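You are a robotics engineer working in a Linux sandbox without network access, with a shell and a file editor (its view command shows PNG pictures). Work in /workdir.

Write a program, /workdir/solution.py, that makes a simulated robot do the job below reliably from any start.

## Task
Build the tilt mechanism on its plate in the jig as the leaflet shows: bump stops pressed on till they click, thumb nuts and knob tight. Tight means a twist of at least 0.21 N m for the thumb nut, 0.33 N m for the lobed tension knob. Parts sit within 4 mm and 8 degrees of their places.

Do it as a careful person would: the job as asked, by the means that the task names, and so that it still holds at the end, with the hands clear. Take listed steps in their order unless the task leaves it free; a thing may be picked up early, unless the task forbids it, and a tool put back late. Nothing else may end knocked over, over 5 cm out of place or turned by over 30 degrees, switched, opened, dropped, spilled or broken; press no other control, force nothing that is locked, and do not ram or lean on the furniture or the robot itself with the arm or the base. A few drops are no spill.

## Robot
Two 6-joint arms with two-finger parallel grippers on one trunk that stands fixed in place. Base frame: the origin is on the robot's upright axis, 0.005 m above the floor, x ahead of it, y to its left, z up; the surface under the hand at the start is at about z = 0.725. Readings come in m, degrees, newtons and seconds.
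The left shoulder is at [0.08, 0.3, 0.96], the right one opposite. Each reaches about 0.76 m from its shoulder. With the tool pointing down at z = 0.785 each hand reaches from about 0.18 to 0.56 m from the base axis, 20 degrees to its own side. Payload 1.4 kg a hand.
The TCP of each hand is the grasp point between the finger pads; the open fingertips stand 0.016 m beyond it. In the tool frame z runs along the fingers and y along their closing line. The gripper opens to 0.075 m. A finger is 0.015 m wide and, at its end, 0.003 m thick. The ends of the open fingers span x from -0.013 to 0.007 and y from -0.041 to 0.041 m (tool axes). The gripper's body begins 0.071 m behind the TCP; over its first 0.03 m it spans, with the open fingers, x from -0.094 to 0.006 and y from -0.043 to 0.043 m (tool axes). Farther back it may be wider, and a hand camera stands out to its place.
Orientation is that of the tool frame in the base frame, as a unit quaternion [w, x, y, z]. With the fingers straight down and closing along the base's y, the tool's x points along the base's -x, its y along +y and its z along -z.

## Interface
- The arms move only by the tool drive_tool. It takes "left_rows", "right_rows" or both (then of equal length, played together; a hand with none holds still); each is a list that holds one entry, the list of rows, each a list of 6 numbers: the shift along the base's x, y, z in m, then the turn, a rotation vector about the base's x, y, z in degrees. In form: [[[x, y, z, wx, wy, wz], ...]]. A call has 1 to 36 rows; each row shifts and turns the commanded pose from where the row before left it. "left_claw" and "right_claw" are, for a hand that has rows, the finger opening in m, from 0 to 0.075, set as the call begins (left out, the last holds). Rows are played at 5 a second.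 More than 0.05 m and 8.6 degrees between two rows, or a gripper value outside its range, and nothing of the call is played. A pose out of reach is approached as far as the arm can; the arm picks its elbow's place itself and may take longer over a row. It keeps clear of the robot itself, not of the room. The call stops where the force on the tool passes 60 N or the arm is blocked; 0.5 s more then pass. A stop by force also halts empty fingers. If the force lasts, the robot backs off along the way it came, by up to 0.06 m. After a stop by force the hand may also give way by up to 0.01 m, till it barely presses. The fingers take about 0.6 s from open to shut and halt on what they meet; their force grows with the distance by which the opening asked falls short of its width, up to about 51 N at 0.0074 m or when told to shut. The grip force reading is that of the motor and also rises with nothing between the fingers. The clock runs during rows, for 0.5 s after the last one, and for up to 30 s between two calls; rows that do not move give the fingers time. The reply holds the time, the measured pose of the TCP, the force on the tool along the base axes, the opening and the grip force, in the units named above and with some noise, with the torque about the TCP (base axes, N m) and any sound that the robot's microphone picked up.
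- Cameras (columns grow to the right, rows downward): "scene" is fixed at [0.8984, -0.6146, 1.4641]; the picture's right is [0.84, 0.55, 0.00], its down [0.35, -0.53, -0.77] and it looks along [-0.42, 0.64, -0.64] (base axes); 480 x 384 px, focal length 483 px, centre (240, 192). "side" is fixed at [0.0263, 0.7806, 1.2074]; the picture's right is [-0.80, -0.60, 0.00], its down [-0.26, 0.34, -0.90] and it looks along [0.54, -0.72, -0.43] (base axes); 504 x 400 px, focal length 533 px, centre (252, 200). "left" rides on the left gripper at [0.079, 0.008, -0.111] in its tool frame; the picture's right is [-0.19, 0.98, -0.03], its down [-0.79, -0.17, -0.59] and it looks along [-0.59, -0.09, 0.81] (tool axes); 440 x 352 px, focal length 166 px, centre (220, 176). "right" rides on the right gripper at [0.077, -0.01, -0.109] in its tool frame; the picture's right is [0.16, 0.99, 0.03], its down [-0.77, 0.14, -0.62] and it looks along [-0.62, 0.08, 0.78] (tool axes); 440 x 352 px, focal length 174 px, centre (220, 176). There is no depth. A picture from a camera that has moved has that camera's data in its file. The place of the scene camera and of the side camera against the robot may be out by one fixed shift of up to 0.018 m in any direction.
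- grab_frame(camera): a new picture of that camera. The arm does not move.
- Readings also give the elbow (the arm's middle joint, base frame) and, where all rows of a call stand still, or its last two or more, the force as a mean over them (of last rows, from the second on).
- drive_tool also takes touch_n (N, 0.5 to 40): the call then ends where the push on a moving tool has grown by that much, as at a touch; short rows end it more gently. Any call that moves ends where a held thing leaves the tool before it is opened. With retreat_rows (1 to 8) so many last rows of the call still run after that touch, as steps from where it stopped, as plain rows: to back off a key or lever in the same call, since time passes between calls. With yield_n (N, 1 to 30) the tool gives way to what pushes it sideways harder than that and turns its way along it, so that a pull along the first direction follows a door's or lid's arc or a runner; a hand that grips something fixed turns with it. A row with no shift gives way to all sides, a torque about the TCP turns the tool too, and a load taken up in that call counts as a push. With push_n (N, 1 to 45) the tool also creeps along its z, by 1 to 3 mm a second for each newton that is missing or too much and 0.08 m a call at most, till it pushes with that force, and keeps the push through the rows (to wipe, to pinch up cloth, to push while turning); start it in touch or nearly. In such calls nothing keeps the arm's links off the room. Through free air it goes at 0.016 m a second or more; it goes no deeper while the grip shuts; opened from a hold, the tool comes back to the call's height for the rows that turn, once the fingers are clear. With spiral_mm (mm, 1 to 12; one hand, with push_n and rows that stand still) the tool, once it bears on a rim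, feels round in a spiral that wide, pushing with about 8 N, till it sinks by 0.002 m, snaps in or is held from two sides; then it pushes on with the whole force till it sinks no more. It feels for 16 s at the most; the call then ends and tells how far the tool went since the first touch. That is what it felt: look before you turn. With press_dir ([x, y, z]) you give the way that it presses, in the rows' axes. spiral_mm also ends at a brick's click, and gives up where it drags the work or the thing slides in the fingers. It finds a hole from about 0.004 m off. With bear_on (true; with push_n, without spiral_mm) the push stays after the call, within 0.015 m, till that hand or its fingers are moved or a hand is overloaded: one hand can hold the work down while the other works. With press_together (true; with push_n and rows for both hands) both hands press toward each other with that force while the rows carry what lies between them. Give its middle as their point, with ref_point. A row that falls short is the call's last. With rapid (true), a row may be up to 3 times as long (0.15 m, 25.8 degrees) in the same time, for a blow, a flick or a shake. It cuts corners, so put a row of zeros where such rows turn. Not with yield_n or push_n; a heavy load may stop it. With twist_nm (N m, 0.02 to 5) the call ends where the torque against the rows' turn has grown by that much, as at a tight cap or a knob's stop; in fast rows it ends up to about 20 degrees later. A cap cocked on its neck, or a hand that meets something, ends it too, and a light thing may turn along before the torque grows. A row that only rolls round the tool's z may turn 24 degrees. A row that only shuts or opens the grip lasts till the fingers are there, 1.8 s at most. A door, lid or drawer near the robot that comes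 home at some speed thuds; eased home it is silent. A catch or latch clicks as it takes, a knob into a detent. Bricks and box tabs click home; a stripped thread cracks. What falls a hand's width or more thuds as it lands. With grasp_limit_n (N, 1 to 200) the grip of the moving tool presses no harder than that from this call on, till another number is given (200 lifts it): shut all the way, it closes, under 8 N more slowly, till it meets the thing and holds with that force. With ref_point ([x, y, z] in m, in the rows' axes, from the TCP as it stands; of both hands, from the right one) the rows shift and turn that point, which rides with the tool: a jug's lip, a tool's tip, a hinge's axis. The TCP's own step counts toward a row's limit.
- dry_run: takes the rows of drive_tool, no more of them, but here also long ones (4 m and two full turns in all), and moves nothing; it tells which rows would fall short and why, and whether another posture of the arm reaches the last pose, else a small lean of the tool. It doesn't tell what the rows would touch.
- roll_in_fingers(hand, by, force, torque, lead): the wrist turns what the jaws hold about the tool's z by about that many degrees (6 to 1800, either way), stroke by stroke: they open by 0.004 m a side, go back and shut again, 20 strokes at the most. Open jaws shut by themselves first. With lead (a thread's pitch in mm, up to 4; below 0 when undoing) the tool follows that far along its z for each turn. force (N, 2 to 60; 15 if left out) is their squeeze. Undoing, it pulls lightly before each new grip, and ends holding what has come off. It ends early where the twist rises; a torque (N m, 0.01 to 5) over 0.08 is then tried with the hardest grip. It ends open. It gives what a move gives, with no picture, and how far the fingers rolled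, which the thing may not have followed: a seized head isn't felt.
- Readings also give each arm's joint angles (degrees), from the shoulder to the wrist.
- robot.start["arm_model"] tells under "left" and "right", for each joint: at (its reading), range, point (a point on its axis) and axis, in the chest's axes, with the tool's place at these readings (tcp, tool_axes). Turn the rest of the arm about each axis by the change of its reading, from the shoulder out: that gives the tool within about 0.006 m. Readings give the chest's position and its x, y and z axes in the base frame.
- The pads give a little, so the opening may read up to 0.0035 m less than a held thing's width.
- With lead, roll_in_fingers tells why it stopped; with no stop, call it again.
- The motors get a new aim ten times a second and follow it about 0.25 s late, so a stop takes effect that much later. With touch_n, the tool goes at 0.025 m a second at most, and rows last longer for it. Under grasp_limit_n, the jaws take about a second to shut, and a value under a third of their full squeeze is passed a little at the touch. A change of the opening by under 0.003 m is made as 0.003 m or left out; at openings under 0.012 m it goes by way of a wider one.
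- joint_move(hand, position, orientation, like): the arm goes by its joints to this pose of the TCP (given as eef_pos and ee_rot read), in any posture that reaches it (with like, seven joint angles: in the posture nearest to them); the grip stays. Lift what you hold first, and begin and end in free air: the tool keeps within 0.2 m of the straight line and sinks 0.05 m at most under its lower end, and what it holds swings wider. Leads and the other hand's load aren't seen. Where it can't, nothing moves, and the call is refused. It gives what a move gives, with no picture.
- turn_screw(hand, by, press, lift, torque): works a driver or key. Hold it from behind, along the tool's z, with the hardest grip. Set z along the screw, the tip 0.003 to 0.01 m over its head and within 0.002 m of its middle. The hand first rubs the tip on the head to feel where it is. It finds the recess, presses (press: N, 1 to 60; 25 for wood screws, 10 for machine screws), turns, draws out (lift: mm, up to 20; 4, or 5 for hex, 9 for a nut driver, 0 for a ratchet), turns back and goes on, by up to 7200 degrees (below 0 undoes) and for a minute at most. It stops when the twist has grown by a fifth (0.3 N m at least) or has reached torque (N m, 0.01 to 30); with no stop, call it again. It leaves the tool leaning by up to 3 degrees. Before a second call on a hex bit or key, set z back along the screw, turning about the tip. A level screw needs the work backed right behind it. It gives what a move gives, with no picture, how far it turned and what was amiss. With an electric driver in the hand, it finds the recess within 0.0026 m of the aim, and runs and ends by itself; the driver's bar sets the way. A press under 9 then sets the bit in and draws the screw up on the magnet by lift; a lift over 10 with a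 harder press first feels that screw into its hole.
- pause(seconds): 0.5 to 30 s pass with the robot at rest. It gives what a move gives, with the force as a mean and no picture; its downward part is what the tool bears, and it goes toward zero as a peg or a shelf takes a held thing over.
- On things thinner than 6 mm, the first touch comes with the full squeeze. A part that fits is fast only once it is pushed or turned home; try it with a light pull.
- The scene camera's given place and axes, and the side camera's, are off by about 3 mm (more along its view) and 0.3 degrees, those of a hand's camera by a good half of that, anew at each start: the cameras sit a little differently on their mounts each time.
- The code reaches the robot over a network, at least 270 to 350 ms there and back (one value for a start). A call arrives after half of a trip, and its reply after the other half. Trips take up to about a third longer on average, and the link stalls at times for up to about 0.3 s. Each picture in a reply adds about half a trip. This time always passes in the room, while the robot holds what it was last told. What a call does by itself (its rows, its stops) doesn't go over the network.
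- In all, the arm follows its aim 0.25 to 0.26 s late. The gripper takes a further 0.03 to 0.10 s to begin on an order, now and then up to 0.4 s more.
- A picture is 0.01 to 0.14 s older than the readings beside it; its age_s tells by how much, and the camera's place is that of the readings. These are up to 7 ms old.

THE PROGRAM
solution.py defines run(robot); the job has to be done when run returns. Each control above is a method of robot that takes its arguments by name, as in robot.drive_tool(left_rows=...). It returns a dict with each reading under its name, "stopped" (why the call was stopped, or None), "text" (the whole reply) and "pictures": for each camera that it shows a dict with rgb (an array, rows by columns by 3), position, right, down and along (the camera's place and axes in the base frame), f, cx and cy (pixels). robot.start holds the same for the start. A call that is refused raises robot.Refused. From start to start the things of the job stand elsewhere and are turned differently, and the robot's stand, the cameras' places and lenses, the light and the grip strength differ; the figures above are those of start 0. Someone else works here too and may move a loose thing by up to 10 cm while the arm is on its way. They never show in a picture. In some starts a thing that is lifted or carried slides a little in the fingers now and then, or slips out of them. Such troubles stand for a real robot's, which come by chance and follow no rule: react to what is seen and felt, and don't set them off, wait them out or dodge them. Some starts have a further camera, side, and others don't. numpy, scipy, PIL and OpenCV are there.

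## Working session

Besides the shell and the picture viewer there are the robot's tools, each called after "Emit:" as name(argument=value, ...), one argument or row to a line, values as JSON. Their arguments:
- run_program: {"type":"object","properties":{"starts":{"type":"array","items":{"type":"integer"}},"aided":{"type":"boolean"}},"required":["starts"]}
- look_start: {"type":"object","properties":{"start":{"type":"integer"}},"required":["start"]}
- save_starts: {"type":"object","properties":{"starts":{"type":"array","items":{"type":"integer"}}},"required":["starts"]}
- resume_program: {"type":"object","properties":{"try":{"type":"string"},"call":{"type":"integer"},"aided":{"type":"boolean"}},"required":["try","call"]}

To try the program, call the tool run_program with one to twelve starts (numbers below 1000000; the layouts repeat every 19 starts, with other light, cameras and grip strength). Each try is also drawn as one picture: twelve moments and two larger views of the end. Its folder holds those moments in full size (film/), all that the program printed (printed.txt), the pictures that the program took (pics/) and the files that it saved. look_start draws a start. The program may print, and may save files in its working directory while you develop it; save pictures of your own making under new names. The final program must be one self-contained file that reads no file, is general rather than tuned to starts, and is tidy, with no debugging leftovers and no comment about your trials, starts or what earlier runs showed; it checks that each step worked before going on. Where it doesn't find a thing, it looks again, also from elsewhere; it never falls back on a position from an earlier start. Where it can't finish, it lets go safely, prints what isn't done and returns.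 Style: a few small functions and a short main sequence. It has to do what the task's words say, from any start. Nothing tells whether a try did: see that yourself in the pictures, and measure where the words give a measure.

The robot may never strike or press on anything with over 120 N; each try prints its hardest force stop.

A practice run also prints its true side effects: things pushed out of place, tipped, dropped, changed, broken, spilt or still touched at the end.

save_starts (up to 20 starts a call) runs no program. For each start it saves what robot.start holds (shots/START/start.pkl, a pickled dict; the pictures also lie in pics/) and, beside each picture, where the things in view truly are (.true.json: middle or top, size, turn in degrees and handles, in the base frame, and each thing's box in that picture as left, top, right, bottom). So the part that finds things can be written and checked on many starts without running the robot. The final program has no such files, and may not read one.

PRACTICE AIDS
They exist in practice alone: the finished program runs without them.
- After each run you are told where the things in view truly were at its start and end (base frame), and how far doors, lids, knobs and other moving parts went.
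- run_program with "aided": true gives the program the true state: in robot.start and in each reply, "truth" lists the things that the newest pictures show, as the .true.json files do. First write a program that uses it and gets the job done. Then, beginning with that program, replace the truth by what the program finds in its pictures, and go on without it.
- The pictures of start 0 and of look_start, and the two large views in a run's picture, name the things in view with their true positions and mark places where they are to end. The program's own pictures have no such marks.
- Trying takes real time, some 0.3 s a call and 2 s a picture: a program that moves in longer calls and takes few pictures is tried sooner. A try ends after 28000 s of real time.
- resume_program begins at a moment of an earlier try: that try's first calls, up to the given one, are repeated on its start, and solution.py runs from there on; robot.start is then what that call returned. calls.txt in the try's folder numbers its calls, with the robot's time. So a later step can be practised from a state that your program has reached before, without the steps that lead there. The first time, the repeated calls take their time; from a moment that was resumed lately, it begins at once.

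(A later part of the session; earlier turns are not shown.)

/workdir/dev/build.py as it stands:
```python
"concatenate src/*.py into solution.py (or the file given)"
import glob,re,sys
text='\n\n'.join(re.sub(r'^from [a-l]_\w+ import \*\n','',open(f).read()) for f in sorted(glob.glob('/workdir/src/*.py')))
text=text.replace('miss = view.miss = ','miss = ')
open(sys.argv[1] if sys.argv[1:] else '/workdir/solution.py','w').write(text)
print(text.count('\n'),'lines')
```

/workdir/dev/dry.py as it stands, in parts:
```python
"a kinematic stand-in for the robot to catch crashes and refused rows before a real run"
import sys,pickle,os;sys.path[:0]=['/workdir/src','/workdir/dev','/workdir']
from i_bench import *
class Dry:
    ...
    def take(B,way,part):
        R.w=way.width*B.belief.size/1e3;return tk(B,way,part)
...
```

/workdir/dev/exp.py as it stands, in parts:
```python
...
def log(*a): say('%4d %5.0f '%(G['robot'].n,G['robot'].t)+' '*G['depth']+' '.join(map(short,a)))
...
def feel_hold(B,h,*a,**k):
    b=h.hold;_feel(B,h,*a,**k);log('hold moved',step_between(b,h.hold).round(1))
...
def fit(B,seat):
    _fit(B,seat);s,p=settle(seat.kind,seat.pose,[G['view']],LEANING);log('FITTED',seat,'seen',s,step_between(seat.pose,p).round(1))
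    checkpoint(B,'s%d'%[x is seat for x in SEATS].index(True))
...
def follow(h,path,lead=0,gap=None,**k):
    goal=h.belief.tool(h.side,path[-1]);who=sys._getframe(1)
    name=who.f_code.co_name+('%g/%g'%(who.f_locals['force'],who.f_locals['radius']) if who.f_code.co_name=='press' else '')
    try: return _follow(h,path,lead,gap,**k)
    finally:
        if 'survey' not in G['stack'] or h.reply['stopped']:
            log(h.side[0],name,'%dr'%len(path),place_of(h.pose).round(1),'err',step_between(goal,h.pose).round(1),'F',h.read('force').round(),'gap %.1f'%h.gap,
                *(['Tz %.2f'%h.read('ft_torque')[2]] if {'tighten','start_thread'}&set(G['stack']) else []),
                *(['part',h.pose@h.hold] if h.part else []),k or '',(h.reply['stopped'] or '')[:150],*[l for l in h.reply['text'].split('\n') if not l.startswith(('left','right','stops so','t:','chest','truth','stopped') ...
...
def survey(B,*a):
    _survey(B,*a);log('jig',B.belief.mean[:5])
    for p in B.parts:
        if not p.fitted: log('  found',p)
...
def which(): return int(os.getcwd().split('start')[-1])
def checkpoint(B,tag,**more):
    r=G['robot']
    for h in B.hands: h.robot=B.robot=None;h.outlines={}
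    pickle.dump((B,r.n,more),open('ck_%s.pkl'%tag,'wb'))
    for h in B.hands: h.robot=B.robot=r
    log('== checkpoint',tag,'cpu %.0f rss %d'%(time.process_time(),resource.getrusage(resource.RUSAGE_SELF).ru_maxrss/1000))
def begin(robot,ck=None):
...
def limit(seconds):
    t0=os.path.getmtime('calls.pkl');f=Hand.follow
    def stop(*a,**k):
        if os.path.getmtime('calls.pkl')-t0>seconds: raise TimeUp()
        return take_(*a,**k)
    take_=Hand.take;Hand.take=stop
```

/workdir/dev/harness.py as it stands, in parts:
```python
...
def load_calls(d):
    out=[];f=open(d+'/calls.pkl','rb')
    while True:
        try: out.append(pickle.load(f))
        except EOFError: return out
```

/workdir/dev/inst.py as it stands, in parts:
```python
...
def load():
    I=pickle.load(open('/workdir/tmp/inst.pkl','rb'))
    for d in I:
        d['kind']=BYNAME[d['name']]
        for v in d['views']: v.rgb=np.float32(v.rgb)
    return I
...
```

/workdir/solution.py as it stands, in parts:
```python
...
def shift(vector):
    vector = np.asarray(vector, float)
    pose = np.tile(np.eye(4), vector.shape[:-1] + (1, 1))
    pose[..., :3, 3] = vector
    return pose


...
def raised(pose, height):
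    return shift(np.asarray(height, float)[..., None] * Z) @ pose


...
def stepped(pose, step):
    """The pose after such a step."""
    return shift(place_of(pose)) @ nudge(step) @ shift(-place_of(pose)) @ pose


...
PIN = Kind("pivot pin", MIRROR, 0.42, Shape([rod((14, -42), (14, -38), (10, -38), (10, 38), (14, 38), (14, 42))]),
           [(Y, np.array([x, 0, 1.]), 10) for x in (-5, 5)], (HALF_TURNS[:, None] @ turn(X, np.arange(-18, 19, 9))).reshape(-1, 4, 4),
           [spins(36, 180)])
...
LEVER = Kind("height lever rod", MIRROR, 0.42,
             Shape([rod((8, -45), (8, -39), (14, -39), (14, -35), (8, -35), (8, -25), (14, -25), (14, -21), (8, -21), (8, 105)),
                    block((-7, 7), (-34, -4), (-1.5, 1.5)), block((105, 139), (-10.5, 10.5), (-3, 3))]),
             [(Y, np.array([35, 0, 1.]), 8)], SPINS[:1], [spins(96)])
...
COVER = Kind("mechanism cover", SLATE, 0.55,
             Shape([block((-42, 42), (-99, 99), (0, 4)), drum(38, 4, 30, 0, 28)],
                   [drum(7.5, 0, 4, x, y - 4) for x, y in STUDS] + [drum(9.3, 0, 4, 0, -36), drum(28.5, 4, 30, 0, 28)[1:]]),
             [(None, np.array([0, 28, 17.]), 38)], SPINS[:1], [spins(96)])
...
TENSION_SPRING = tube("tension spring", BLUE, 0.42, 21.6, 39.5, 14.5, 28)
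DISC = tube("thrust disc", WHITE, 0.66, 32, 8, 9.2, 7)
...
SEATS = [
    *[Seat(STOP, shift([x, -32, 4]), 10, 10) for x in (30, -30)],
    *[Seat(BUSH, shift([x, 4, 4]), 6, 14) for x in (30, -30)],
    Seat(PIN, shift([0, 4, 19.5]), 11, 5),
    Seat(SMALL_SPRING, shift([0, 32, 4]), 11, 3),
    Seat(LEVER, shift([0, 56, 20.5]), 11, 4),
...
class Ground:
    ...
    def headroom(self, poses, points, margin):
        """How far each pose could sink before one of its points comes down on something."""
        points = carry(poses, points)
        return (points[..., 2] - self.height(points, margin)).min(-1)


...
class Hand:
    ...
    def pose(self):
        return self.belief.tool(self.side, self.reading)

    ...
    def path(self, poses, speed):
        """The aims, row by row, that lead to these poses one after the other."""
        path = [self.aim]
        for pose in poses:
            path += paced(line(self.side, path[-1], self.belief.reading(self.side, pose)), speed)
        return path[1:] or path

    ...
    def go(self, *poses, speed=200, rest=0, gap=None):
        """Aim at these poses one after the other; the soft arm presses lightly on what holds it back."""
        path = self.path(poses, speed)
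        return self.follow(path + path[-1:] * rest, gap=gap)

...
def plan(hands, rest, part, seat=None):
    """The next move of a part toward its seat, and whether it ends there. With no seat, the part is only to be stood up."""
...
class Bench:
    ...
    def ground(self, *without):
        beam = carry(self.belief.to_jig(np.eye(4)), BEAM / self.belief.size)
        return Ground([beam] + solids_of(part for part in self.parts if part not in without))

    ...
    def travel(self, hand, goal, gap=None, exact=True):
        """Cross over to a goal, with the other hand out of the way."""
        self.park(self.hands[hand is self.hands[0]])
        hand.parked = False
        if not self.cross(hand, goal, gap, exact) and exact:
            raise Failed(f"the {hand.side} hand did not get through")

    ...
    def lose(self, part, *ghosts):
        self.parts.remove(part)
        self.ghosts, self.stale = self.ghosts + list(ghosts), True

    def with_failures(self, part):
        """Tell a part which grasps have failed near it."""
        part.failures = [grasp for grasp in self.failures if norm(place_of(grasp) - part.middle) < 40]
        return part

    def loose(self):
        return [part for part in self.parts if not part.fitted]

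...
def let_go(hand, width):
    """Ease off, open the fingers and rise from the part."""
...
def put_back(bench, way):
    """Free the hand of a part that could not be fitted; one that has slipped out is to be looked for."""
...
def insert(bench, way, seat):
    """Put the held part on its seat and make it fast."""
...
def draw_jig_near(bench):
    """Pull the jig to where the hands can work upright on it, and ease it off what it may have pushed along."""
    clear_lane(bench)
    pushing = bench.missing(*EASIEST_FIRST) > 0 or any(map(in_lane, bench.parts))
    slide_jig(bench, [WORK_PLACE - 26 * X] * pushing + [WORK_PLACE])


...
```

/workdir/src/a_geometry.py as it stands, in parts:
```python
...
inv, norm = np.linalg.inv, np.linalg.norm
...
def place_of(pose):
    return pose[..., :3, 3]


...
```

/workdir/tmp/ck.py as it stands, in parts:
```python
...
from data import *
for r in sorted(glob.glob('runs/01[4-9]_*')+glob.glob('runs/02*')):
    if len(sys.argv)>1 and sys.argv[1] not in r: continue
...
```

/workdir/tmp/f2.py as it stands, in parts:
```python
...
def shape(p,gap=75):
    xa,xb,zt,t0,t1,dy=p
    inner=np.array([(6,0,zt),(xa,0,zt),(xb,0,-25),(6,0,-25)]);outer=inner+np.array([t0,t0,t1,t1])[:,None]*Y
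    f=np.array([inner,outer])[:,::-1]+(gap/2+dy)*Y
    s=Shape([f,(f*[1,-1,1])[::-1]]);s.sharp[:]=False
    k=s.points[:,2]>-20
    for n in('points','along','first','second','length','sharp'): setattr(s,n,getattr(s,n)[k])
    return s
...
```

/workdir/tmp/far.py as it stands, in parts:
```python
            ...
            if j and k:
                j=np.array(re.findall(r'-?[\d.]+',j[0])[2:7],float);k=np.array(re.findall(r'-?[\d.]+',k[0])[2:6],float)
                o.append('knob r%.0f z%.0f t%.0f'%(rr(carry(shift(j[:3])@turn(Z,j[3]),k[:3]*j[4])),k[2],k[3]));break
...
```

```bash
cd /workdir && cat dev/main_017.py && cat dev/harness.py && cat > dev/main_025.py <<'E'
import sys;sys.path.insert(0,'/workdir/dev')
from exp import *
def drop_round(B,rng):
    for kind in (LEVER,PIN,DISC,COVER,TENSION_SPRING):
        seat=[s for s in SEATS if s.kind is kind][0]
        for _ in range(3):
            parts=[p for p in B.loose() if p.kind is kind]
            if not parts: log('NOT FOUND',kind);break
            p=parts[0];way,last=plan(B.hands,B.ground(p),B.with_failures(p),seat)
            if not way.hand: log('NO WAY',kind);break
            try:
                take(B,way,p);h=way.hand;feel_hold(B,h);sg=1 if h.side=='left' else -1
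                spot=np.array([rng.uniform(-50,50),sg*rng.uniform(190 if kind is COVER else 110,330),0])
                T=shift((spot-p.middle)*[1,1,0])@h.pose;T=raised(T,14-B.ground(p).headroom(T@h.hold,kind.shape.points,14))
                T=raised(T,max(0,55-T[2,3]));T=stepped(T,np.r_[0,0,0,0,0,rng.uniform(-25,25)])
                B.travel(h,T,exact=False);h.go(rest=2,gap=way.width+30);log('DROPPED',kind,h.pose@h.hold);B.lose(p);let_go(h,way.width+20);break
            except Failed:
                B.failures.append(way.grasp)
                if way.hand.part: put_back(B,way)
    B.survey()
def run(robot):
    B=begin(robot);limit(4500)
    try:
        B.survey();draw_jig_near(B);B.survey();checkpoint(B,'pulled')
        if which()==105:
            for seat in SEATS[:5]: fit(B,seat)
        else:
            rng=np.random.default_rng(which())
            for _ in range(3): drop_round(B,rng)
            fit(B,SEATS[6])
    except BaseException: log(traceback.format_exc())
E
cp dev/main_025.py solution.py; sed -i "s/'gap %.1f'%h.gap,/'gap %.1f'%h.gap,*(['D',h.droop.round(1)] if name=='glide' else []),/" dev/exp.py; timeout 500 python3 dev/dry.py 22 | tail -5; grep -E "DROPPED|NO WAY|NOT F|Error" tmp/dry_start22/log.txt | head -20;  tail -3 tmp/dry_start22/log.txt | cut -c1-200
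```

```text
import sys;sys.path.insert(0,'/workdir/dev')
from exp import *
def run(robot):
    B=begin(robot);limit(11000)
    try:
        try:
            B.survey();checkpoint(B,'survey')
            draw_jig_near(B)
            B.survey();checkpoint(B,'pulled')
            for seat in SEATS: fit(B,seat)
        except Failed: say(traceback.format_exc())
        return_jig(B);B.clear_hands()
    except BaseException: say(traceback.format_exc())
"dev only: logging wrapper round the robot"
import pickle,time,numpy as np,cv2,os
np.set_printoptions(precision=2,suppress=True,linewidth=200)
def say(*a): print(*[round(float(x),2) if isinstance(x,(float,np.floating)) else x for x in a],file=open('log.txt','a'))
class Logged:
    def __init__(s,robot,n=0):
        s._r=robot;s.start=robot.start;s.Refused=robot.Refused;s.n=n;s.t=robot.start['t'];s.truth=robot.start.get('truth');s.last=robot.start
        s.f=open('calls.pkl','ab');pickle.dump(('start',{},{k:v for k,v in robot.start.items() if k!='pictures'}),s.f)
    def __getattr__(s,name):
        if name.startswith('_'): raise AttributeError(name)
        def f(**k):
            r=getattr(s._r,name)(**k);s.n+=1;s.t=r.get('t',s.t);s.truth=r.get('truth',s.truth);s.last=r
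            pickle.dump((name,k,{a:b for a,b in r.items() if a!='pictures'}),s.f);s.f.flush()
            return r
        return f
def load_calls(d):
    out=[];f=open(d+'/calls.pkl','rb')
    while True:
        try: out.append(pickle.load(f))
        except EOFError: return out
 235   402 DROPPED height lever rod [-58.1 177.9  45.9] t0.2
 251   429 DROPPED pivot pin [ 14.8 213.1  51.4] t0.2
 268   459 DROPPED thrust disc [  35.2 -294.1   56. ] t0.3
 284   488 DROPPED mechanism cover [  16.3 -277.1   46.9] t0.2
 300   519 DROPPED tension spring [  -2.4 -182.5   35.6] t0.1
 369   627 DROPPED height lever rod [-15.1 226.3  50.1] t0.2
 385   653 DROPPED pivot pin [-13.1 310.7  46. ] t0.2
 402   683 DROPPED thrust disc [ -31.2 -124.6   40. ] t0.3
 418   711 DROPPED mechanism cover [   8.4 -249.3   46.8] t0.2
 434   741 DROPPED tension spring [   2.5 -285.4   35.6] t0.1
 503   850 DROPPED height lever rod [-35.9 224.2  48.3] t0.2
 519   876 DROPPED pivot pin [ 20.4 299.8  46. ] t0.2
 536   906 DROPPED thrust disc [ -10.9 -128.8   40. ] t0.3
 552   934 DROPPED mechanism cover [  16.4 -284.5   46.9] t0.2
 568   965 DROPPED tension spring [  44.4 -267.2   35.6] t0.1
 664  1128  < move_part True
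 664  1128 FITTED Seat(height lever rod [ 0.  56.  20.5]) seen 0.60 [0. 0. 0. 0. 0. 0.]
 664  1128 == checkpoint s6 cpu 33 rss 195
```

Emit:
run_program(
  starts=[105,20,22,25,30],
)

```text
start 105: the program ran to its end; ended at 1173 s after 552 calls; force stops 0; side effects: none; picture: runs/026_start105/film.png
truly, at the start (base frame, m): saddle bush middle [0.564, 0.186, 0.753], turned 153.0 degrees; saddle bush middle [0.43, -0.021, 0.737], turned 162.0 degrees; pivot pin middle [0.49, 0.309, 0.76], turned -85.0 degrees; small spring middle [0.636, 0.332, 0.749], turned 135.0 degrees; height lever rod middle [0.547, 0.368, 0.76], turned -85.0 degrees; spacer sleeve middle [0.497, 0.263, 0.756], turned 77.0 degrees; spacer sleeve middle [0.624, 0.273, 0.756], turned 4.0 degrees; spacer sleeve middle [0.665, 0.231, 0.756], turned 78.0 degrees; spacer sleeve middle [0.668, -0.012, 0.756], turned 53.0 degrees; mechanism cover middle [0.551, -0.207, 0.768], turned 101.0 degrees; tension spring middle [0.719, -0.097, 0.761], turned 24.0 degrees; thrust disc middle [0.656, -0.172, 0.752], turned -85.0 degrees; bump stop middle [0.44, 0.161, 0.75], turned -143.0 degrees; bump stop middle [0.462, 0.246, 0.75], turned 159.0 degrees; thumb nut middle [0.445, 0.077, 0.748], turned 76.0 degrees; thumb nut middle [0.444, -0.171, 0.737], turned 96.0 degrees
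truly, at the end (base frame, m): saddle bush middle [0.422, 0.011, 0.758], turned 91.0 degrees; saddle bush middle [0.366, 0.01, 0.758], turned 91.0 degrees; pivot pin middle [0.393, 0.011, 0.762], turned -89.0 degrees; small spring middle [0.502, 0.293, 0.749], turned 131.0 degrees; height lever rod middle [0.416, 0.337, 0.76], turned -89.0 degrees; spacer sleeve middle [0.358, 0.236, 0.756], turned 72.0 degrees; spacer sleeve middle [0.484, 0.235, 0.756], turned 0.0 degrees; spacer sleeve middle [0.522, 0.19, 0.756], turned 74.0 degrees; spacer sleeve middle [0.505, -0.052, 0.756], turned 49.0 degrees; mechanism cover middle [0.374, -0.237, 0.768], turned 97.0 degrees; tension spring middle [0.55, -0.141, 0.761], turned 20.0 degrees; thrust disc middle [0.483, -0.211, 0.752], turned -89.0 degrees; bump stop middle [0.423, -0.023, 0.756], turned -36.0 degrees; bump stop middle [0.367, -0.024, 0.756], turned 6.0 degrees; thumb nut middle [0.29, 0.054, 0.748], turned 72.0 degrees; thumb nut middle [0.313, -0.335, 0.748], turned 68.0 degrees
Trying anew: the saddle bush is not between the fingers.
Trying anew: the saddle bush is not between the fingers.

start 20: the program ran to its end; ended at 1586 s after 734 calls; force stops 0; side effects: none; picture: runs/026_start20/film.png
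truly, at the start (base frame, m): saddle bush middle [0.549, 0.166, 0.752], turned 137.0 degrees; saddle bush middle [0.423, 0.182, 0.752], turned -71.0 degrees; pivot pin middle [0.481, 0.292, 0.759], turned 94.0 degrees; small spring middle [0.567, 0.196, 0.749], turned -120.0 degrees; height lever rod middle [0.541, 0.35, 0.759], turned -86.0 degrees; spacer sleeve middle [0.492, 0.203, 0.756], turned -3.0 degrees; spacer sleeve middle [0.5, 0.159, 0.756], turned -175.0 degrees; spacer sleeve middle [0.692, 0.024, 0.756], turned -56.0 degrees; spacer sleeve middle [0.704, -0.084, 0.756], turned -104.0 degrees; mechanism cover middle [0.552, -0.248, 0.767], turned 92.0 degrees; tension spring middle [0.649, 0.051, 0.76], turned -95.0 degrees; thrust disc middle [0.635, -0.196, 0.751], turned -86.0 degrees; bump stop middle [0.647, 0.311, 0.749], turned -69.0 degrees; bump stop middle [0.54, 0.266, 0.749], turned -106.0 degrees; thumb nut middle [0.438, -0.177, 0.748], turned 10.0 degrees; thumb nut middle [0.46, -0.147, 0.748], turned 126.0 degrees
truly, at the end (base frame, m): saddle bush middle [0.388, 0.142, 0.747], turned 90.0 degrees; saddle bush middle [0.296, 0.17, 0.752], turned -75.0 degrees; pivot pin middle [0.393, 0.139, 0.757], turned -170.0 degrees; small spring middle [0.434, 0.156, 0.749], turned -157.0 degrees; height lever rod middle [0.444, 0.046, 0.76], turned -90.0 degrees; spacer sleeve middle [0.355, 0.168, 0.748], turned -32.0 degrees; spacer sleeve middle [0.372, 0.147, 0.756], turned -179.0 degrees; spacer sleeve middle [0.555, -0.001, 0.756], turned -60.0 degrees; spacer sleeve middle [0.56, -0.109, 0.756], turned -108.0 degrees; mechanism cover middle [0.394, -0.179, 0.766], turned 83.0 degrees; tension spring middle [0.382, 0.207, 0.751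], turned 146.0 degrees; thrust disc middle [0.358, -0.288, 0.752], turned -84.0 degrees; bump stop middle [0.323, -0.337, 0.751], turned -165.0 degrees; bump stop middle [0.3, 0.194, 0.749], turned 163.0 degrees; thumb nut middle [0.289, -0.184, 0.748], turned 6.0 degrees; thumb nut middle [0.313, -0.156, 0.748], turned 122.0 degrees

start 22: the program ran to its end; ended at 2084 s after 971 calls; force stops 0; side effects: none; picture: runs/026_start22/film.png
truly, at the start (base frame, m): saddle bush middle [0.481, 0.227, 0.746], turned -160.0 degrees; saddle bush middle [0.403, 0.153, 0.746], turned 166.0 degrees; pivot pin middle [0.481, 0.326, 0.753], turned 88.0 degrees; small spring middle [0.683, 0.346, 0.742], turned -148.0 degrees; height lever rod middle [0.549, 0.381, 0.753], turned -92.0 degrees; spacer sleeve middle [0.672, 0.288, 0.749], turned 96.0 degrees; spacer sleeve middle [0.553, 0.236, 0.749], turned 38.0 degrees; spacer sleeve middle [0.638, 0.173, 0.749], turned -69.0 degrees; spacer sleeve middle [0.634, 0.082, 0.749], turned -102.0 degrees; mechanism cover middle [0.508, -0.223, 0.761], turned 88.0 degrees; tension spring middle [0.67, -0.126, 0.754], turned 106.0 degrees; thrust disc middle [0.594, -0.196, 0.745], turned -92.0 degrees; bump stop middle [0.379, 0.197, 0.733], turned -169.0 degrees; bump stop middle [0.422, 0.261, 0.743], turned 134.0 degrees; thumb nut middle [0.4, 0.004, 0.741], turned 102.0 degrees; thumb nut middle [0.38, -0.127, 0.729], turned -12.0 degrees
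truly, at the end (base frame, m): saddle bush middle [0.367, 0.202, 0.746], turned -157.0 degrees; saddle bush middle [0.292, 0.111, 0.746], turned 168.0 degrees; pivot pin middle [0.412, 0.228, 0.747], turned 134.0 degrees; small spring middle [0.564, 0.316, 0.742], turned -146.0 degrees; height lever rod middle [0.431, 0.196, 0.741], turned 53.0 degrees; spacer sleeve middle [0.556, 0.258, 0.749], turned 99.0 degrees; spacer sleeve middle [0.441, 0.201, 0.749], turned 40.0 degrees; spacer sleeve middle [0.526, 0.141, 0.749], turned -67.0 degrees; spacer sleeve middle [0.526, 0.05, 0.749], turned -100.0 degrees; mechanism cover middle [0.413, -0.298, 0.762], turned 67.0 degrees; tension spring middle [0.413, -0.17, 0.745], turned 8.0 degrees; thrust disc middle [0.435, -0.332, 0.755], turned -141.0 degrees; bump stop middle [0.346, 0.212, 0.742], turned 151.0 degrees; bump stop middle [0.317, -0.271, 0.745], turned -176.0 degrees; thumb nut middle [0.296, -0.038, 0.741], turned 105.0 degrees; thumb nut middle [0.318, -0.154, 0.741], turned -34.0 degrees

start 25: the program ran to its end; ended at 1591 s after 765 calls; force stops 0; side effects: none; picture: runs/026_start25/film.png
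truly, at the start (base frame, m): saddle bush middle [0.64, 0.251, 0.758], turned -172.0 degrees; saddle bush middle [0.554, 0.21, 0.758], turned -155.0 degrees; pivot pin middle [0.467, 0.295, 0.766], turned -87.0 degrees; small spring middle [0.414, 0.079, 0.754], turned 49.0 degrees; height lever rod middle [0.53, 0.355, 0.766], turned -87.0 degrees; spacer sleeve middle [0.528, 0.164, 0.762], turned -139.0 degrees; spacer sleeve middle [0.416, 0.215, 0.762], turned -55.0 degrees; spacer sleeve middle [0.621, 0.204, 0.762], turned 35.0 degrees; spacer sleeve middle [0.646, 0.178, 0.762], turned 143.0 degrees; mechanism cover middle [0.525, -0.236, 0.773], turned 95.0 degrees; tension spring middle [0.681, 0.088, 0.767], turned 172.0 degrees; thrust disc middle [0.624, -0.214, 0.757], turned -87.0 degrees; bump stop middle [0.406, 0.16, 0.755], turned 142.0 degrees; bump stop middle [0.666, 0.29, 0.755], turned -163.0 degrees; thumb nut middle [0.444, -0.18, 0.753], turned -3.0 degrees; thumb nut middle [0.418, -0.106, 0.753], turned 141.0 degrees
truly, at the end (base frame, m): saddle bush middle [0.541, 0.235, 0.758], turned -175.0 degrees; saddle bush middle [0.453, 0.199, 0.758], turned -158.0 degrees; pivot pin middle [0.341, 0.205, 0.754], turned -132.0 degrees; small spring middle [0.304, 0.077, 0.754], turned 46.0 degrees; height lever rod middle [0.455, 0.045, 0.766], turned -90.0 degrees; spacer sleeve middle [0.454, 0.155, 0.753], turned 50.0 degrees; spacer sleeve middle [0.314, 0.212, 0.762], turned -60.0 degrees; spacer sleeve middle [0.518, 0.189, 0.762], turned 31.0 degrees; spacer sleeve middle [0.542, 0.162, 0.762], turned 140.0 degrees; mechanism cover middle [0.407, -0.269, 0.773], turned 109.0 degrees; tension spring middle [0.401, 0.228, 0.757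], turned -166.0 degrees; thrust disc middle [0.414, -0.233, 0.751], turned -97.0 degrees; bump stop middle [0.358, 0.168, 0.757], turned -133.0 degrees; bump stop middle [0.329, -0.37, 0.757], turned -135.0 degrees; thumb nut middle [0.318, -0.183, 0.753], turned -7.0 degrees; thumb nut middle [0.297, -0.108, 0.753], turned 138.0 degrees
Trying anew: the bump stop lies otherwise than thought.
Trying anew: the bump stop lies otherwise than thought.
Trying anew: the height lever rod is not between the fingers.

start 30: the program ran to its end; ended at 1962 s after 942 calls; force stops 0; side effects: none; picture: runs/026_start30/film.png
truly, at the start (base frame, m): saddle bush middle [0.678, 0.283, 0.75], turned 78.0 degrees; saddle bush middle [0.395, 0.137, 0.75], turned 51.0 degrees; pivot pin middle [0.47, 0.362, 0.758], turned 90.0 degrees; small spring middle [0.414, 0.212, 0.747], turned 20.0 degrees; height lever rod middle [0.536, 0.418, 0.758], turned -90.0 degrees; spacer sleeve middle [0.652, 0.328, 0.754], turned -148.0 degrees; spacer sleeve middle [0.546, 0.241, 0.754], turned 0.0 degrees; spacer sleeve middle [0.635, 0.169, 0.754], turned -73.0 degrees; spacer sleeve middle [0.65, -0.071, 0.754], turned -135.0 degrees; mechanism cover middle [0.515, -0.166, 0.766], turned -112.0 degrees; tension spring middle [0.625, 0.21, 0.759], turned 158.0 degrees; thrust disc middle [0.597, -0.158, 0.749], turned 117.0 degrees; bump stop middle [0.379, 0.183, 0.735], turned -32.0 degrees; bump stop middle [0.45, 0.259, 0.747], turned -152.0 degrees; thumb nut middle [0.392, -0.061, 0.746], turned -173.0 degrees; thumb nut middle [0.437, -0.16, 0.746], turned -143.0 degrees
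truly, at the end (base frame, m): saddle bush middle [0.575, 0.205, 0.75], turned 77.0 degrees; saddle bush middle [0.291, 0.062, 0.75], turned 51.0 degrees; pivot pin middle [0.43, 0.242, 0.746], turned 123.0 degrees; small spring middle [0.31, 0.137, 0.747], turned 20.0 degrees; height lever rod middle [0.381, 0.209, 0.76], turned 161.0 degrees; spacer sleeve middle [0.549, 0.25, 0.754], turned -148.0 degrees; spacer sleeve middle [0.45, 0.135, 0.754], turned -1.0 degrees; spacer sleeve middle [0.531, 0.092, 0.754], turned -73.0 degrees; spacer sleeve middle [0.544, -0.148, 0.754], turned -136.0 degrees; mechanism cover middle [0.438, -0.222, 0.766], turned -91.0 degrees; tension spring middle [0.417, -0.152, 0.765], turned 178.0 degrees; thrust disc middle [0.443, -0.297, 0.759], turned 141.0 degrees; bump stop middle [0.323, -0.172, 0.75], turned -167.0 degrees; bump stop middle [0.314, 0.199, 0.75], turned 135.0 degrees; thumb nut middle [0.286, -0.137, 0.746], turned -174.0 degrees; thumb nut middle [0.33, -0.235, 0.746], turned -143.0 degrees
```

```bash
cd /workdir && cp old/solution_024.py solution.py
grep " l glide" runs/026_start105/log.txt | sed -E 's/ +/ /g; s/\[ /[/g' | awk 'NR%5==0' | sed -E 's/F \[[^]]*\]//' | cut -c1-150; cat > tmp/tx.py <<'E'
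import sys,re,collections;sys.path.insert(0,'/workdir/dev')
from data import *
C=collections.defaultdict(list)
for run in sorted(glob.glob('runs/01[5-9]_*')+glob.glob('runs/02*')):
    if not os.path.exists(run+'/calls.pkl'): continue
    for i,(n,k,r) in enumerate(load_calls(run)):
        for l in r.get('text','').split('\n'):
            if not l.startswith(('left_','right_','t:','chest','truth')): C[re.sub(r'-?[\d.]+','#',l).replace('right','left')[:330]].append(run[5:]+':%d'%i)
for l,w in sorted(C.items(),key=lambda x:-len(x[1])): print(len(w),w[-1],l)
E
python3 tmp/tx.py | head -30
```

```text
 157 342 l glide 28r [-94. 162. 33.] err [0.9 1.6 -0.4 0. -0.1 0.3]  gap 16.3 D [0. -0.1 0.2 -0.2 0. -0.1] part [-84.1 158.4 22.6] t90.1 
 174 374 l glide 11r [-100.6 163. 42.6] err [-0.6 0.9 -0.2 0. 0.1 0. ]  gap 11.5 D [0. -0. 0.1 -0.2 0. -0.1] part [-85.2 158.2 32.5] t87.7 
 187 401 l glide 7r [-75.2 231.5 42.2] err [0. 0.2 -0.9 -0.2 -0.2 -0.1]  gap 39.6 D [-0.1 -0.1 0.2 -0.2 0. -0.1] 
 203 434 l glide 16r [-102.7 236.1 58.2] err [-1.6 0.4 1.8 -0.1 0.1 -0.1]  gap 40.3 D [0. -0.2 0.1 0.1 0. -0.1] 
 213 452 l glide 11r [-101. 233.9 39.9] err [-1.3 -1.4 -2.5 0.1 0.2 -0.1]  gap 11.4 D [-0.2 0.1 0.1 -0.3 -0.1 -0.1] part [-83.5 230.5 30.3] t87.3 
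 226 484 l glide 9r [-149.4 -60.3 29.7] err [1. -0.2 0.5 -0.1 -0.1 -0. ]  gap 36.4 D [-0. -0.2 0.2 -0.2 0. 0. ] 
 353 741 l glide 13r [-95.9 159. 60.7] err [0. -0.2 1.7 -0.1 -0. -0.1]  gap 40.0 D [0.1 -0.1 0. 0. 0.1 0.1] 
 363 762 l glide 23r [32.7 -31.6 48.8] err [2.9 0.4 3.5 -0.2 -0.2 -0.2]  gap 11.9 D [0. -0.1 -0.1 0.1 -0. 0.1] part [33. -31.7 29.5] t0.3 
 381 801 l glide 7r [-96.7 233.6 42.4] err [-1.5 0.3 -0.5 -0.1 0.4 -0.1]  gap 40.3 D [0.1 0.1 -0. 0.1 0.2 0.1] 
 391 826 l glide 41r [-28.2 -33.1 47.7] err [1.5 -1.3 2. -0.1 -0.1 0.1]  gap 15.1 D [-0. -0.1 0. -0.1 0. 0.1] part [-28.5 -33.3 28. ] t0.2 
 409 865 l glide 9r [-28.2 -31.3 44.6] err [0.8 0.1 -0.9 0.1 -0.3 0.2]  gap 0.0 D [-0. 0.1 -0. -0. 0. -0.1] 
 424 901 l glide 11r [26.6 156. 47.4] err [-0.2 0.6 -1.4 -0. 0.1 0. ]  gap 23.0 D [0. 0. 0.1 -0.1 0. 0. ] part [27.8 157.4 23.5] t0.4 
 533 1136 l glide 7r [-44.5 295.3 52.8] err [0.8 -0.7 0.3 -0.2 -0.4 0.3]  gap 33.5 D [-0. -0.2 0.1 -0. 0.1 -0.1] 
 543 1156 l glide 7r [-6. 4.7 43.8] err [0. -0.9 -0.4 -0.1 0. 0. ]  gap 8.6 D [-0. -0.2 -0.1 0.1 0.2 -0.1] part [0. 3.1 34.1] t9.1 
40908 026_start30:941 left joints allow a turn about the tool's z of: [#, #]
14908 026_start30:942 taken
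147 023_start73:1116 stopped in row # (left hand): the torque grew by the amount asked; the commanded pose is now the measured one
69 026_start105:412 heard: snap
3 023_start64:573 left hand out of reach, approached as far as the arm can: row # (row #: the arm would meet the robot's body; short by # m and # degrees)
3 023_start19:615 stopped in row # (left hand): the held thing left the tool; the commanded pose is now the measured one
1 015_start2:579 left hand out of reach, approached as far as the arm can: row # (row #: joint # at its end (# is at the shoulder); short by # m and # degrees)
```

```bash
cd /workdir && W=150 dev/lg 026_start105 363 376 | sed -E 's/F \[[^]]*\]//; s/D \[[^]]*\]//'; echo; W=150 dev/lg 026_start105 425 450 "land|> " | sed -E 's/F \[[^]]*\]//; s/D \[[^]]*\]//'; awk '$1>=828&&$1<=832||$1>=950&&$1<=976{printf "%s:%.1f ",$1,$2-p} {p=$2}' runs/024_start105/calls.txt; cat > tmp/r6.py <<'E'
import sys;sys.path.insert(0,'/workdir/dev')
from data import *
V=pickle.load(open('tmp/rp.pkl','rb'))
for v in V:
    if v.n>12 and (norm(v.miss[:3])>3 or v.agree<25): print(v.n,v.side[0],v.agree,'g%.0f'%v.gap,place_of(v.tool).round(),v.miss.round(1),v.jig.round(1))
E
python3 tmp/r6.py | sed -E 's/ +/ /g' | head -50
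```

```text
 363 762 l glide 23r [32.7 -31.6 48.8] err [2.9 0.4 3.5 -0.2 -0.2 -0.2]  gap 11.9  part [33 -31.7 29.5] t0.3 
 364 762 look 116 [0.73 -0.07 0.88 -0.19 -0.02 0.09]
 364 762 hold moved [0 0 0 0 0 -0]
 365 765 l glide 7r [28.7 -31.2 34.6] err [-1.1 0.8 -2.7 0.3 0.2 0]  gap 11.9  part [28.8 -31.1 15.3] t0.3 
 366 768 l glide 7r [27.6 -31.5 33.2] err [-2.2 0.4 -4.1 0.3 0.2 -0.1]  gap 11.9  part [27.7 -31.5 13.9] t0.3 
 367 770 l glide 7r [29.3 -31.4 36.8] err [-0.5 0.6 -0.5 0.2 0.1 -0.2]  gap 11.9  part [29.5 -31.4 17.5] t0.2 
 368 772 l land 8r [29.3 -31.6 33] err [-0.5 0.4 1.2 -0.1 -0.2 0]  gap 11.9 part [29.6 -31.7 13.7] t0.2 
 369 774 l press6/0 7r [30.1 -30.8 23.9] err [0.3 1.1 -7.8 0.5 0.1 0.2]  gap 14.6 part [30.2 -30.7 4.7] t0.5 
 369 774 > push_down left Seat(bump stop [30 -32 4]) [30 -32 4] t0.0 [29.8 -32 23.3] t177.8
 369 774 > lower left [30 -32 4] t0.0 [29.8 -32 23.3] t177.8 -1.50
 370 777 l land 6r [30.5 -30.7 24] err [0.7 1.2 2.2 -0.2 -0.3 0.2]  gap 15.1 part [30.8 -30.8 4.7] t0.4 
 371 779 l press10/0 9r [30.6 -32.5 23.3] err [0.8 -0.5 1.6 0.3 -0.3 0.1]  gap 15.1 part [30.8 -32.4 4] t0.4 
 371 779 < push_down True
 372 782 l press15/0 11r [30.5 -32.3 22.9] err [0.7 -0.3 1.2 0.3 0.1 0.1]  gap 15.1 part [30.6 -32.2 3.6] t0.4 
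 373 786 l press22/0 15r [31.4 -30.7 22.6] err [1.7 1.2 1 0.2 -0.3 0.2]  gap 15.1 part [31.7 -30.7 3.3] t0.3 heard: snap
 373 786 > let_go left 16
 374 787 l go 1r [30.9 -30.2 22.2] err [-0.5 0.6 0.6 0.1 0.1 -0.1]  gap 15.1 
 375 789 l go 3r [30.9 -30.5 22.5] err [-0.5 0.2 0.9 0.1 0.1 -0.1]  gap 24.5 
 376 792 l land 9r [31.2 -30.4 45.4] err [-0.2 0.3 -2.3 0 0.2 0.1]  gap 24.5 

 425 905 l glide 18r [27.9 6.8 43.2] err [-0.3 2.7 -2.7 0.3 0 0]  gap 23.0  part [29.7 6.8 19.3] t0.3 
 426 905 look 91 [0.58 -0.13 -0.3 -0.09 0.05 0.02]
 426 905 hold moved [0.6 0 0.2 -0.2 1.5 0.2]
 427 908 l glide 7r [29.3 2.8 40.7] err [1.1 -1.5 2.6 0.2 -0.2 0.1]  gap 23.0  part [31.2 2.6 16.6] t0.3 
 428 910 l glide 7r [27.9 4.2 38.1] err [-0.3 -0.1 -0.1 0.1 0.1 0]  gap 23.0  part [29.6 4 13.9] t0.2 
 430 915 l press6/0 7r [27.7 5 29.6] err [-0.4 0.7 -3 0.2 0 -0.1]  gap 23.0 part [29.5 4.8 5.5] t0.2 
 432 920 l press14/0 11r [28 5.1 28.7] err [-0.1 0.9 2.1 0.1 -0.2 -0.3]  gap 23.0 part [29.9 4.9 4.6] t0.2 
 432 920 < push_down True
 433 921 l go 1r [28.1 5.1 29.7] err [0.1 0 2 -0.1 0 0.1]  gap 23.0 
 434 922 l go 3r [28 5.3 29.2] err [0 0.2 1.4 0 0 0.1]  gap 31.6 
 436 927 l go 1r [27 5.9 65.9] err [-1.1 0.7 -2.8 0.2 0.3 0]  gap 47.9 
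 437 927 look 126 [-0.13 -0.17 -0.11 -0.11 0.03 -0.03]
 437 927 < move_part True
 437 927 FITTED Seat(saddle bush [30 4 4]) seen 0.50 [-2.9 0.6 2.3 0.5 8.8 1.6]
 437 927 < plan (Way(right c0.8 w22 at[-149 -45 7] lean-0 hd90 ->[156 -366 6] t90) False)
 438 932 l cross 15r [-131.5 459.2 201.8] err [1.6 1.6 -1.2 0.3 -0.1 -0.2]  gap 47.9 
 439 938 r glide 25r [-147.7 -45 47.3] err [1.2 0 0.6 -0.3 0 0]  gap 34.4  
 440 938 look 110 [-1 -1.07 0.03 0.05 0.09 0.04]
 440 938 < locate (0.69 [-137.2 -45.5 -5.4] t91.3)
 441 941 r glide 7r [-147.1 -43.9 31.8] err [1.1 1.6 1.1 0.2 0.2 0.1]  gap 34.4  
 443 944 look 91 [-0.64 0.16 0.17 0.01 0.03 0.02]
 444 946 r glide 7r [-148.9 -45.6 5.8] err [-0.6 -0.3 -0.9 0 -0.1 0]  gap 34.4  
 445 948 r go 5r [-148.7 -45.8 6.4] err [-0.5 -0.5 -0.4 -0.2 0.1 0]  gap 20.9 
 446 948 look 91 [-0.17 -0.03 0.08 0 0.02 0.03]
 446 948 hold moved [-0.8 0.1 -0.1 0 0.1 0]
 447 952 r glide 11r [-149.8 -46.1 30.2] err [-0.9 -0.3 -1.2 -0.2 0.1 0]  gap 20.9  part [-138.9 -44.8 17.7] t90.2 
 448 957 r glide 21r [145.8 -368.1 32.9] err [0.8 -1.4 -0.9 -0.1 0 0.1]  gap 20.9  part [156.7 -367.6 20.4] t90.0 
 449 957 look 144 [0.64 1.13 -0.15 -0.07 0.17 0.2]
 449 957 hold moved [-0.2 0 0.1 -0.1 -0.4 0.1]
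 450 960 r glide 7r [143.8 -367.2 22.3] err [-1.1 -0.4 -0.5 0.1 0 -0.2]  gap 20.9  part [154.9 -366.5 9.9] t90.0 
828:2.5 829:2.2 830:2.2 831:1.9 832:0.3 950:0.3 951:2.6 952:2.2 953:2.2 954:2.5 955:8.0 956:3.1 957:1.0 958:0.3 959:2.5 960:2.3 961:2.2 962:2.5 963:2.4 964:3.0 965:1.0 966:0.3 967:2.5 968:2.3 969:2.3 970:2.5 971:8.0 972:3.1 973:1.0 974:0.3 975:2.5 976:2.2 16 l 64 g80 [ 4. 287. 132.] [ 16.2 -2.9 -10.8 0.3 1.2 0.3] [538.3 24.8 739.8 5.5 0.9]
19 l 179 g80 [-18. 105. 120.] [ -4. -14.3 -5.4 -0.2 -0.5 -0.4] [541.2 35.4 740.3 5.6 0.9]
21 l 98 g81 [ 80. 223. 119.] [-4.1 7.2 -4.6 0.2 -0.1 -0.1] [544.7 32.4 741.8 4.8 0.9]
29 l 88 g81 [-275. 123. 137.] [-5. -6.4 0.3 -0.2 -0.1 0.6] [547.4 36.5 738.2 4. 0.9]
31 l 73 g81 [-228. 166. 137.] [ 0. 3.9 -0.2 -0.1 -0.2 -0.8] [549.3 35.6 738.8 4.4 0.9]
33 l 99 g81 [-179. 207. 134.] [ 1.4 3.7 -0.1 0. 0. -0.5] [551. 32.7 739.6 4.5 0.9]
38 r 148 g81 [-280. -339. 156.] [-0.1 4.4 -2.9 0.2 1.3 -4.5] [551.1 33.4 740. 4.6 0.9]
40 r 60 g81 [-246. -509. 143.] [-4.9 3.6 0.3 0.4 0.2 -0.1] [550.6 32.1 740. 4.5 0.9]
43 r 97 g81 [ -27. -491. 143.] [ 0.1 -1.6 -2.7 0.5 0.2 -0.3] [549.7 31.6 740.5 4.4 0.9]
47 r 47 g81 [ -70. -481. 140.] [-0.8 2.9 -0.2 -0.1 0.1 0.1] [550.2 30.5 740.8 4.3 0.9]
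50 r 139 g81 [ -58. -360. 146.] [-2.4 -1.2 1.4 -0.3 0.1 -0. ] [549.8 30.2 744.2 4.2 0.9]
71 l 106 g80 [-132. 166. 69.] [ 2.1 3.1 -1.1 -0.1 0.1 -0.1] [550.3 31.1 747.1 4.4 0.9]
109 l 79 g80 [-231. 294. 143.] [-0. 5.9 -0.3 0.1 0.1 -0.7] [550.6 30.6 746. 4.3 0.9]
112 l 79 g81 [-176. 469. 152.] [ 1.8 6.1 0.4 0.1 -0. -0.4] [551.5 27.1 746.8 4. 0.9]
114 l 76 g81 [ 36. 411. 150.] [ 3.1 0.6 -1.3 0.1 0.2 0.1] [551.2 27.3 746.3 4. 0.9]
116 l 90 g81 [122. 403. 144.] [ 2.9 -1. -3.4 0.3 0.3 0.3] [545.9 28.3 746. 3.9 0.9]
132 l 89 g80 [-283. 122. 146.] [-2.7 -2.5 0.1 -0. -0. 0.4] [549.8 28. 745.9 4.1 0.9]
267 l 158 g41 [-141. -51. 45.] [ 2.4 -4.3 0.4 -0.5 0.2 0.5] [552.2 29. 741.2 4.1 0.9]
297 l 78 g80 [-248. 286. 156.] [-0.6 3. -0.2 0.1 0.1 0. ] [552.3 29.1 741.7 4.2 0.9]
413 l 86 g80 [-221. 306. 135.] [-0.3 3.5 -0.1 0.1 -0. -0.1] [552.6 30.1 741.9 4.3 0.9]
626 l 50 g41 [ 21. 219. 38.] [-2.8 5.4 -0.1 -0. 0. 0.1] [400.4 -5. 742. -0.1 0.9]
639 l 46 g80 [163. 443. 135.] [-2.7 1.6 -0.2 0. 0. 0.4] [400.2 -4.7 741.9 -0.1 0.9]
641 l 16 g80 [246. 442. 137.] [-1. 0.5 -0.8 0.1 0.1 0.1] [400.2 -4.7 741.9 -0.1 0.9]
649 l 23 g80 [209. 271. 132.] [-0.3 -0.2 -0.2 0. 0. -0.1] [400. -4.2 741.8 -0.1 0.9]
677 r 22 g80 [ 201. -264. 156.] [ 0.2 0.3 -0.2 -0. 0. 0.2] [400.1 -4.2 741.7 -0.1 0.9]
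1530 r 0 g80 [ 292. -143. 76.] [ 0. 0. 0. -0. -0. 0.] [400.4 -3.7 741.2 -0.1 0.9]
1546 l 9 g80 [252. 460. 144.] [-0.1 0.5 -0.5 0. 0.1 -0. ] [400.4 -3.8 741.2 -0.1 0.9]
1554 l 0 g80 [214. 288. 145.] [-0.7 -0.1 -0.2 0. 0. -0. ] [400.5 -3.7 741.2 -0.1 0.9]
1582 r 0 g80 [ 220. -269. 147.] [ 0.2 0.3 -0.1 -0. 0. 0.2] [400.5 -3.8 741.1 -0.1 0.9]
1680 l 68 g41 [ 69. 313. 48.] [ 5.2 1.9 0.1 0. -0. -0.3] [397.3 -5.9 740.9 0.1 0.9]
1694 l 23 g80 [246. 446. 147.] [-1.8 0.2 -0.2 0. 0. 0.3] [397.4 -6.2 740.9 0.3 0.9]
1702 l 22 g80 [204. 273. 147.] [-0.3 -0.2 -0.1 0. 0. -0.1] [397.3 -5.9 740.9 0.3 0.9]
1729 r 20 g80 [ 204. -258. 155.] [ 0.3 0.4 -0.1 -0. 0. 0.2] [397.4 -6. 740.9 0.3 0.9]
2556 r 0 g70 [ 371. -232. 51.] [ 0. 0. 0. -0. -0. 0.] [396.9 -6.2 741.3 0.2 0.9]
2559 r 0 g70 [ 374. -233. 21.] [ 0. 0. 0. 0. -0. -0.] [396.9 -6.2 741.3 0.2 0.9]
2564 r 0 g45 [ 377. -233. 14.] [0. 0. 0. 0. 0. 0.] [396.9 -6.2 741.3 0.2 0.9]
```

```bash
cd /workdir && python3 - <<'E'
import glob,os
P=sorted(int(os.path.basename(f).split('_')[0]) for f in glob.glob('tmp/pics105/*.png'));P=[p for p in P if p]
C=[l.split() for l in open('runs/024_start105/calls.txt')];G=[int(c[0]) for c in C if c[3]=='grab_frame'];print(len(P),len(G))
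print(list(zip(P,G))[:30])
M=dict(zip(G,P));t=0;s=''
for c in C:
    n=int(c[0])
    if 700<n<1000: s+=('\n[%d=%d] '%(M[n],n) if n in M else '%.1f '%(float(c[1])-t))
    t=float(c[1])
print(s)
print([(p,g) for (p,g),(p0,g0) in zip(list(zip(P,G))[1:],zip(P,G)) if p-g!=p0-g0])
E
```

```text
639 639
[(3, 3), (6, 5), (9, 7), (11, 9), (14, 11), (16, 13), (19, 15), (21, 17), (24, 19), (26, 21), (29, 23), (31, 25), (33, 27), (38, 30), (40, 32), (43, 34), (45, 36), (47, 38), (50, 40), (53, 42), (55, 44), (58, 46), (60, 48), (63, 50), (65, 52), (67, 54), (71, 57), (74, 59), (78, 62), (82, 65)]
2.5 2.2 2.2 2.5 8.2 2.6 1.0 
[764=708] 2.5 2.2 2.5 2.3 2.7 1.1 
[772=715] 2.4 2.3 2.2 2.5 8.0 2.6 1.0 
[780=723] 2.5 2.2 2.3 2.4 8.1 2.6 1.1 
[788=731] 2.5 2.6 2.2 2.7 1.0 
[794=737] 2.5 2.5 2.4 8.1 2.6 1.1 
[802=744] 2.5 2.2 2.3 2.4 8.1 2.6 1.1 5.0 
[811=753] 2.5 1.4 1.1 1.6 2.5 1.0 
[818=760] 6.6 
[820=762] 2.5 2.4 
[823=765] 2.5 2.2 2.2 1.9 
[828=770] 3.4 5.8 
[831=773] 2.5 2.3 2.2 2.5 2.2 2.7 1.2 
[839=781] 2.5 2.2 2.2 2.5 8.0 2.7 1.0 
[848=789] 2.5 2.4 8.0 2.7 1.1 
[854=795] 2.5 2.6 2.2 2.7 1.0 
[860=801] 2.5 2.2 2.3 2.6 8.0 2.1 2.6 3.0 4.3 1.0 1.6 2.5 1.5 2.3 
[875=816] 3.0 2.3 2.2 2.0 2.1 
[882=822] 5.0 
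[884=824] 2.9 2.5 
[887=827] 2.5 2.2 2.2 1.9 
[892=832] 3.2 8.2 1.8 
[896=836] 2.5 2.2 2.3 2.4 2.4 2.1 2.6 3.0 3.9 1.0 1.7 2.4 1.5 1.9 3.7 
[912=852] 2.9 2.2 2.2 2.1 5.0 6.2 7.2 2.0 
[922=861] 7.4 8.0 
[925=864] 2.9 2.4 
[928=867] 2.5 1.8 
[931=870] 3.2 6.3 
[934=873] 2.5 1.8 1.1 1.6 2.6 1.6 
[941=880] 5.7 4.5 
[944=883] 2.6 2.4 
[947=886] 2.5 2.3 2.0 
[951=890] 3.2 4.5 
[954=893] 2.5 2.3 2.3 2.4 2.3 3.0 1.2 
[962=901] 2.5 2.4 8.1 3.0 1.1 
[969=907] 2.4 2.5 8.0 3.0 1.1 
[975=913] 2.5 2.2 2.5 2.2 3.1 1.0 
[982=920] 2.5 2.2 2.3 2.4 8.0 3.1 1.0 
[990=928] 2.5 2.2 2.3 2.4 8.1 3.0 1.1 
[998=936] 2.5 2.4 2.3 3.2 1.1 
[1004=942] 2.5 2.2 2.2 2.5 8.0 3.1 1.0 
[1013=950] 2.6 2.2 2.2 2.5 8.0 3.1 1.0 
[1021=958] 2.5 2.3 2.2 2.5 2.4 3.0 1.0 
[1029=966] 2.5 2.3 2.3 2.5 8.0 3.1 1.0 
[1037=974] 2.5 2.2 2.5 8.1 3.0 1.1 4.5 
[1045=982] 2.5 1.5 1.1 1.7 2.4 1.6 
[1052=989] 7.7 
[1055=991] 2.6 2.4 
[1058=994] 2.5 1.8 
[1061=997] 3.3 6.1 
[(6, 5), (9, 7), (14, 11), (19, 15), (24, 19), (29, 23), (38, 30), (43, 34), (50, 40), (53, 42), (58, 46), (63, 50), (71, 57), (74, 59), (78, 62), (82, 65), (86, 68), (91, 72), (96, 76), (104, 83), (112, 90), (123, 100), (130, 106), (140, 115), (151, 125), (160, 133), (170, 142), (174, 145), (182, 152), (189, 158), (199, 167), (213, 180), (224, 190), (236, 201), (250, 214), (265, 228), (278, 240), (291, 252), (310, 270), (332, 291), (353, 311), (372, 329), (385, 341), (405, 360), (432, 386), (464, 417), (477, 429), (494, 445), (524, 474), (550, 499), (626, 574), (632, 579), (677, 623), (699, 644), (735, 679), (772, 715), (802, 744), (848, 789), (882, 822), (922, 861), (969, 907), (1013, 950), (1055, 991), (1109, 1044), (1161, 1095), (1222, 1155), (1276, 1208), (1349, 1280), (1416, 1346), (1489, 1418), (1580, 1508), (1649, 1576), (1749, 1675), (1833, 1758), (1931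, 1855), (2025, 1948), (2100, 2022), (2176, 2097), (2261, 2181), (2346, 2265), (2451, 2369), (2580, 2497), (2728, 2644)]
```

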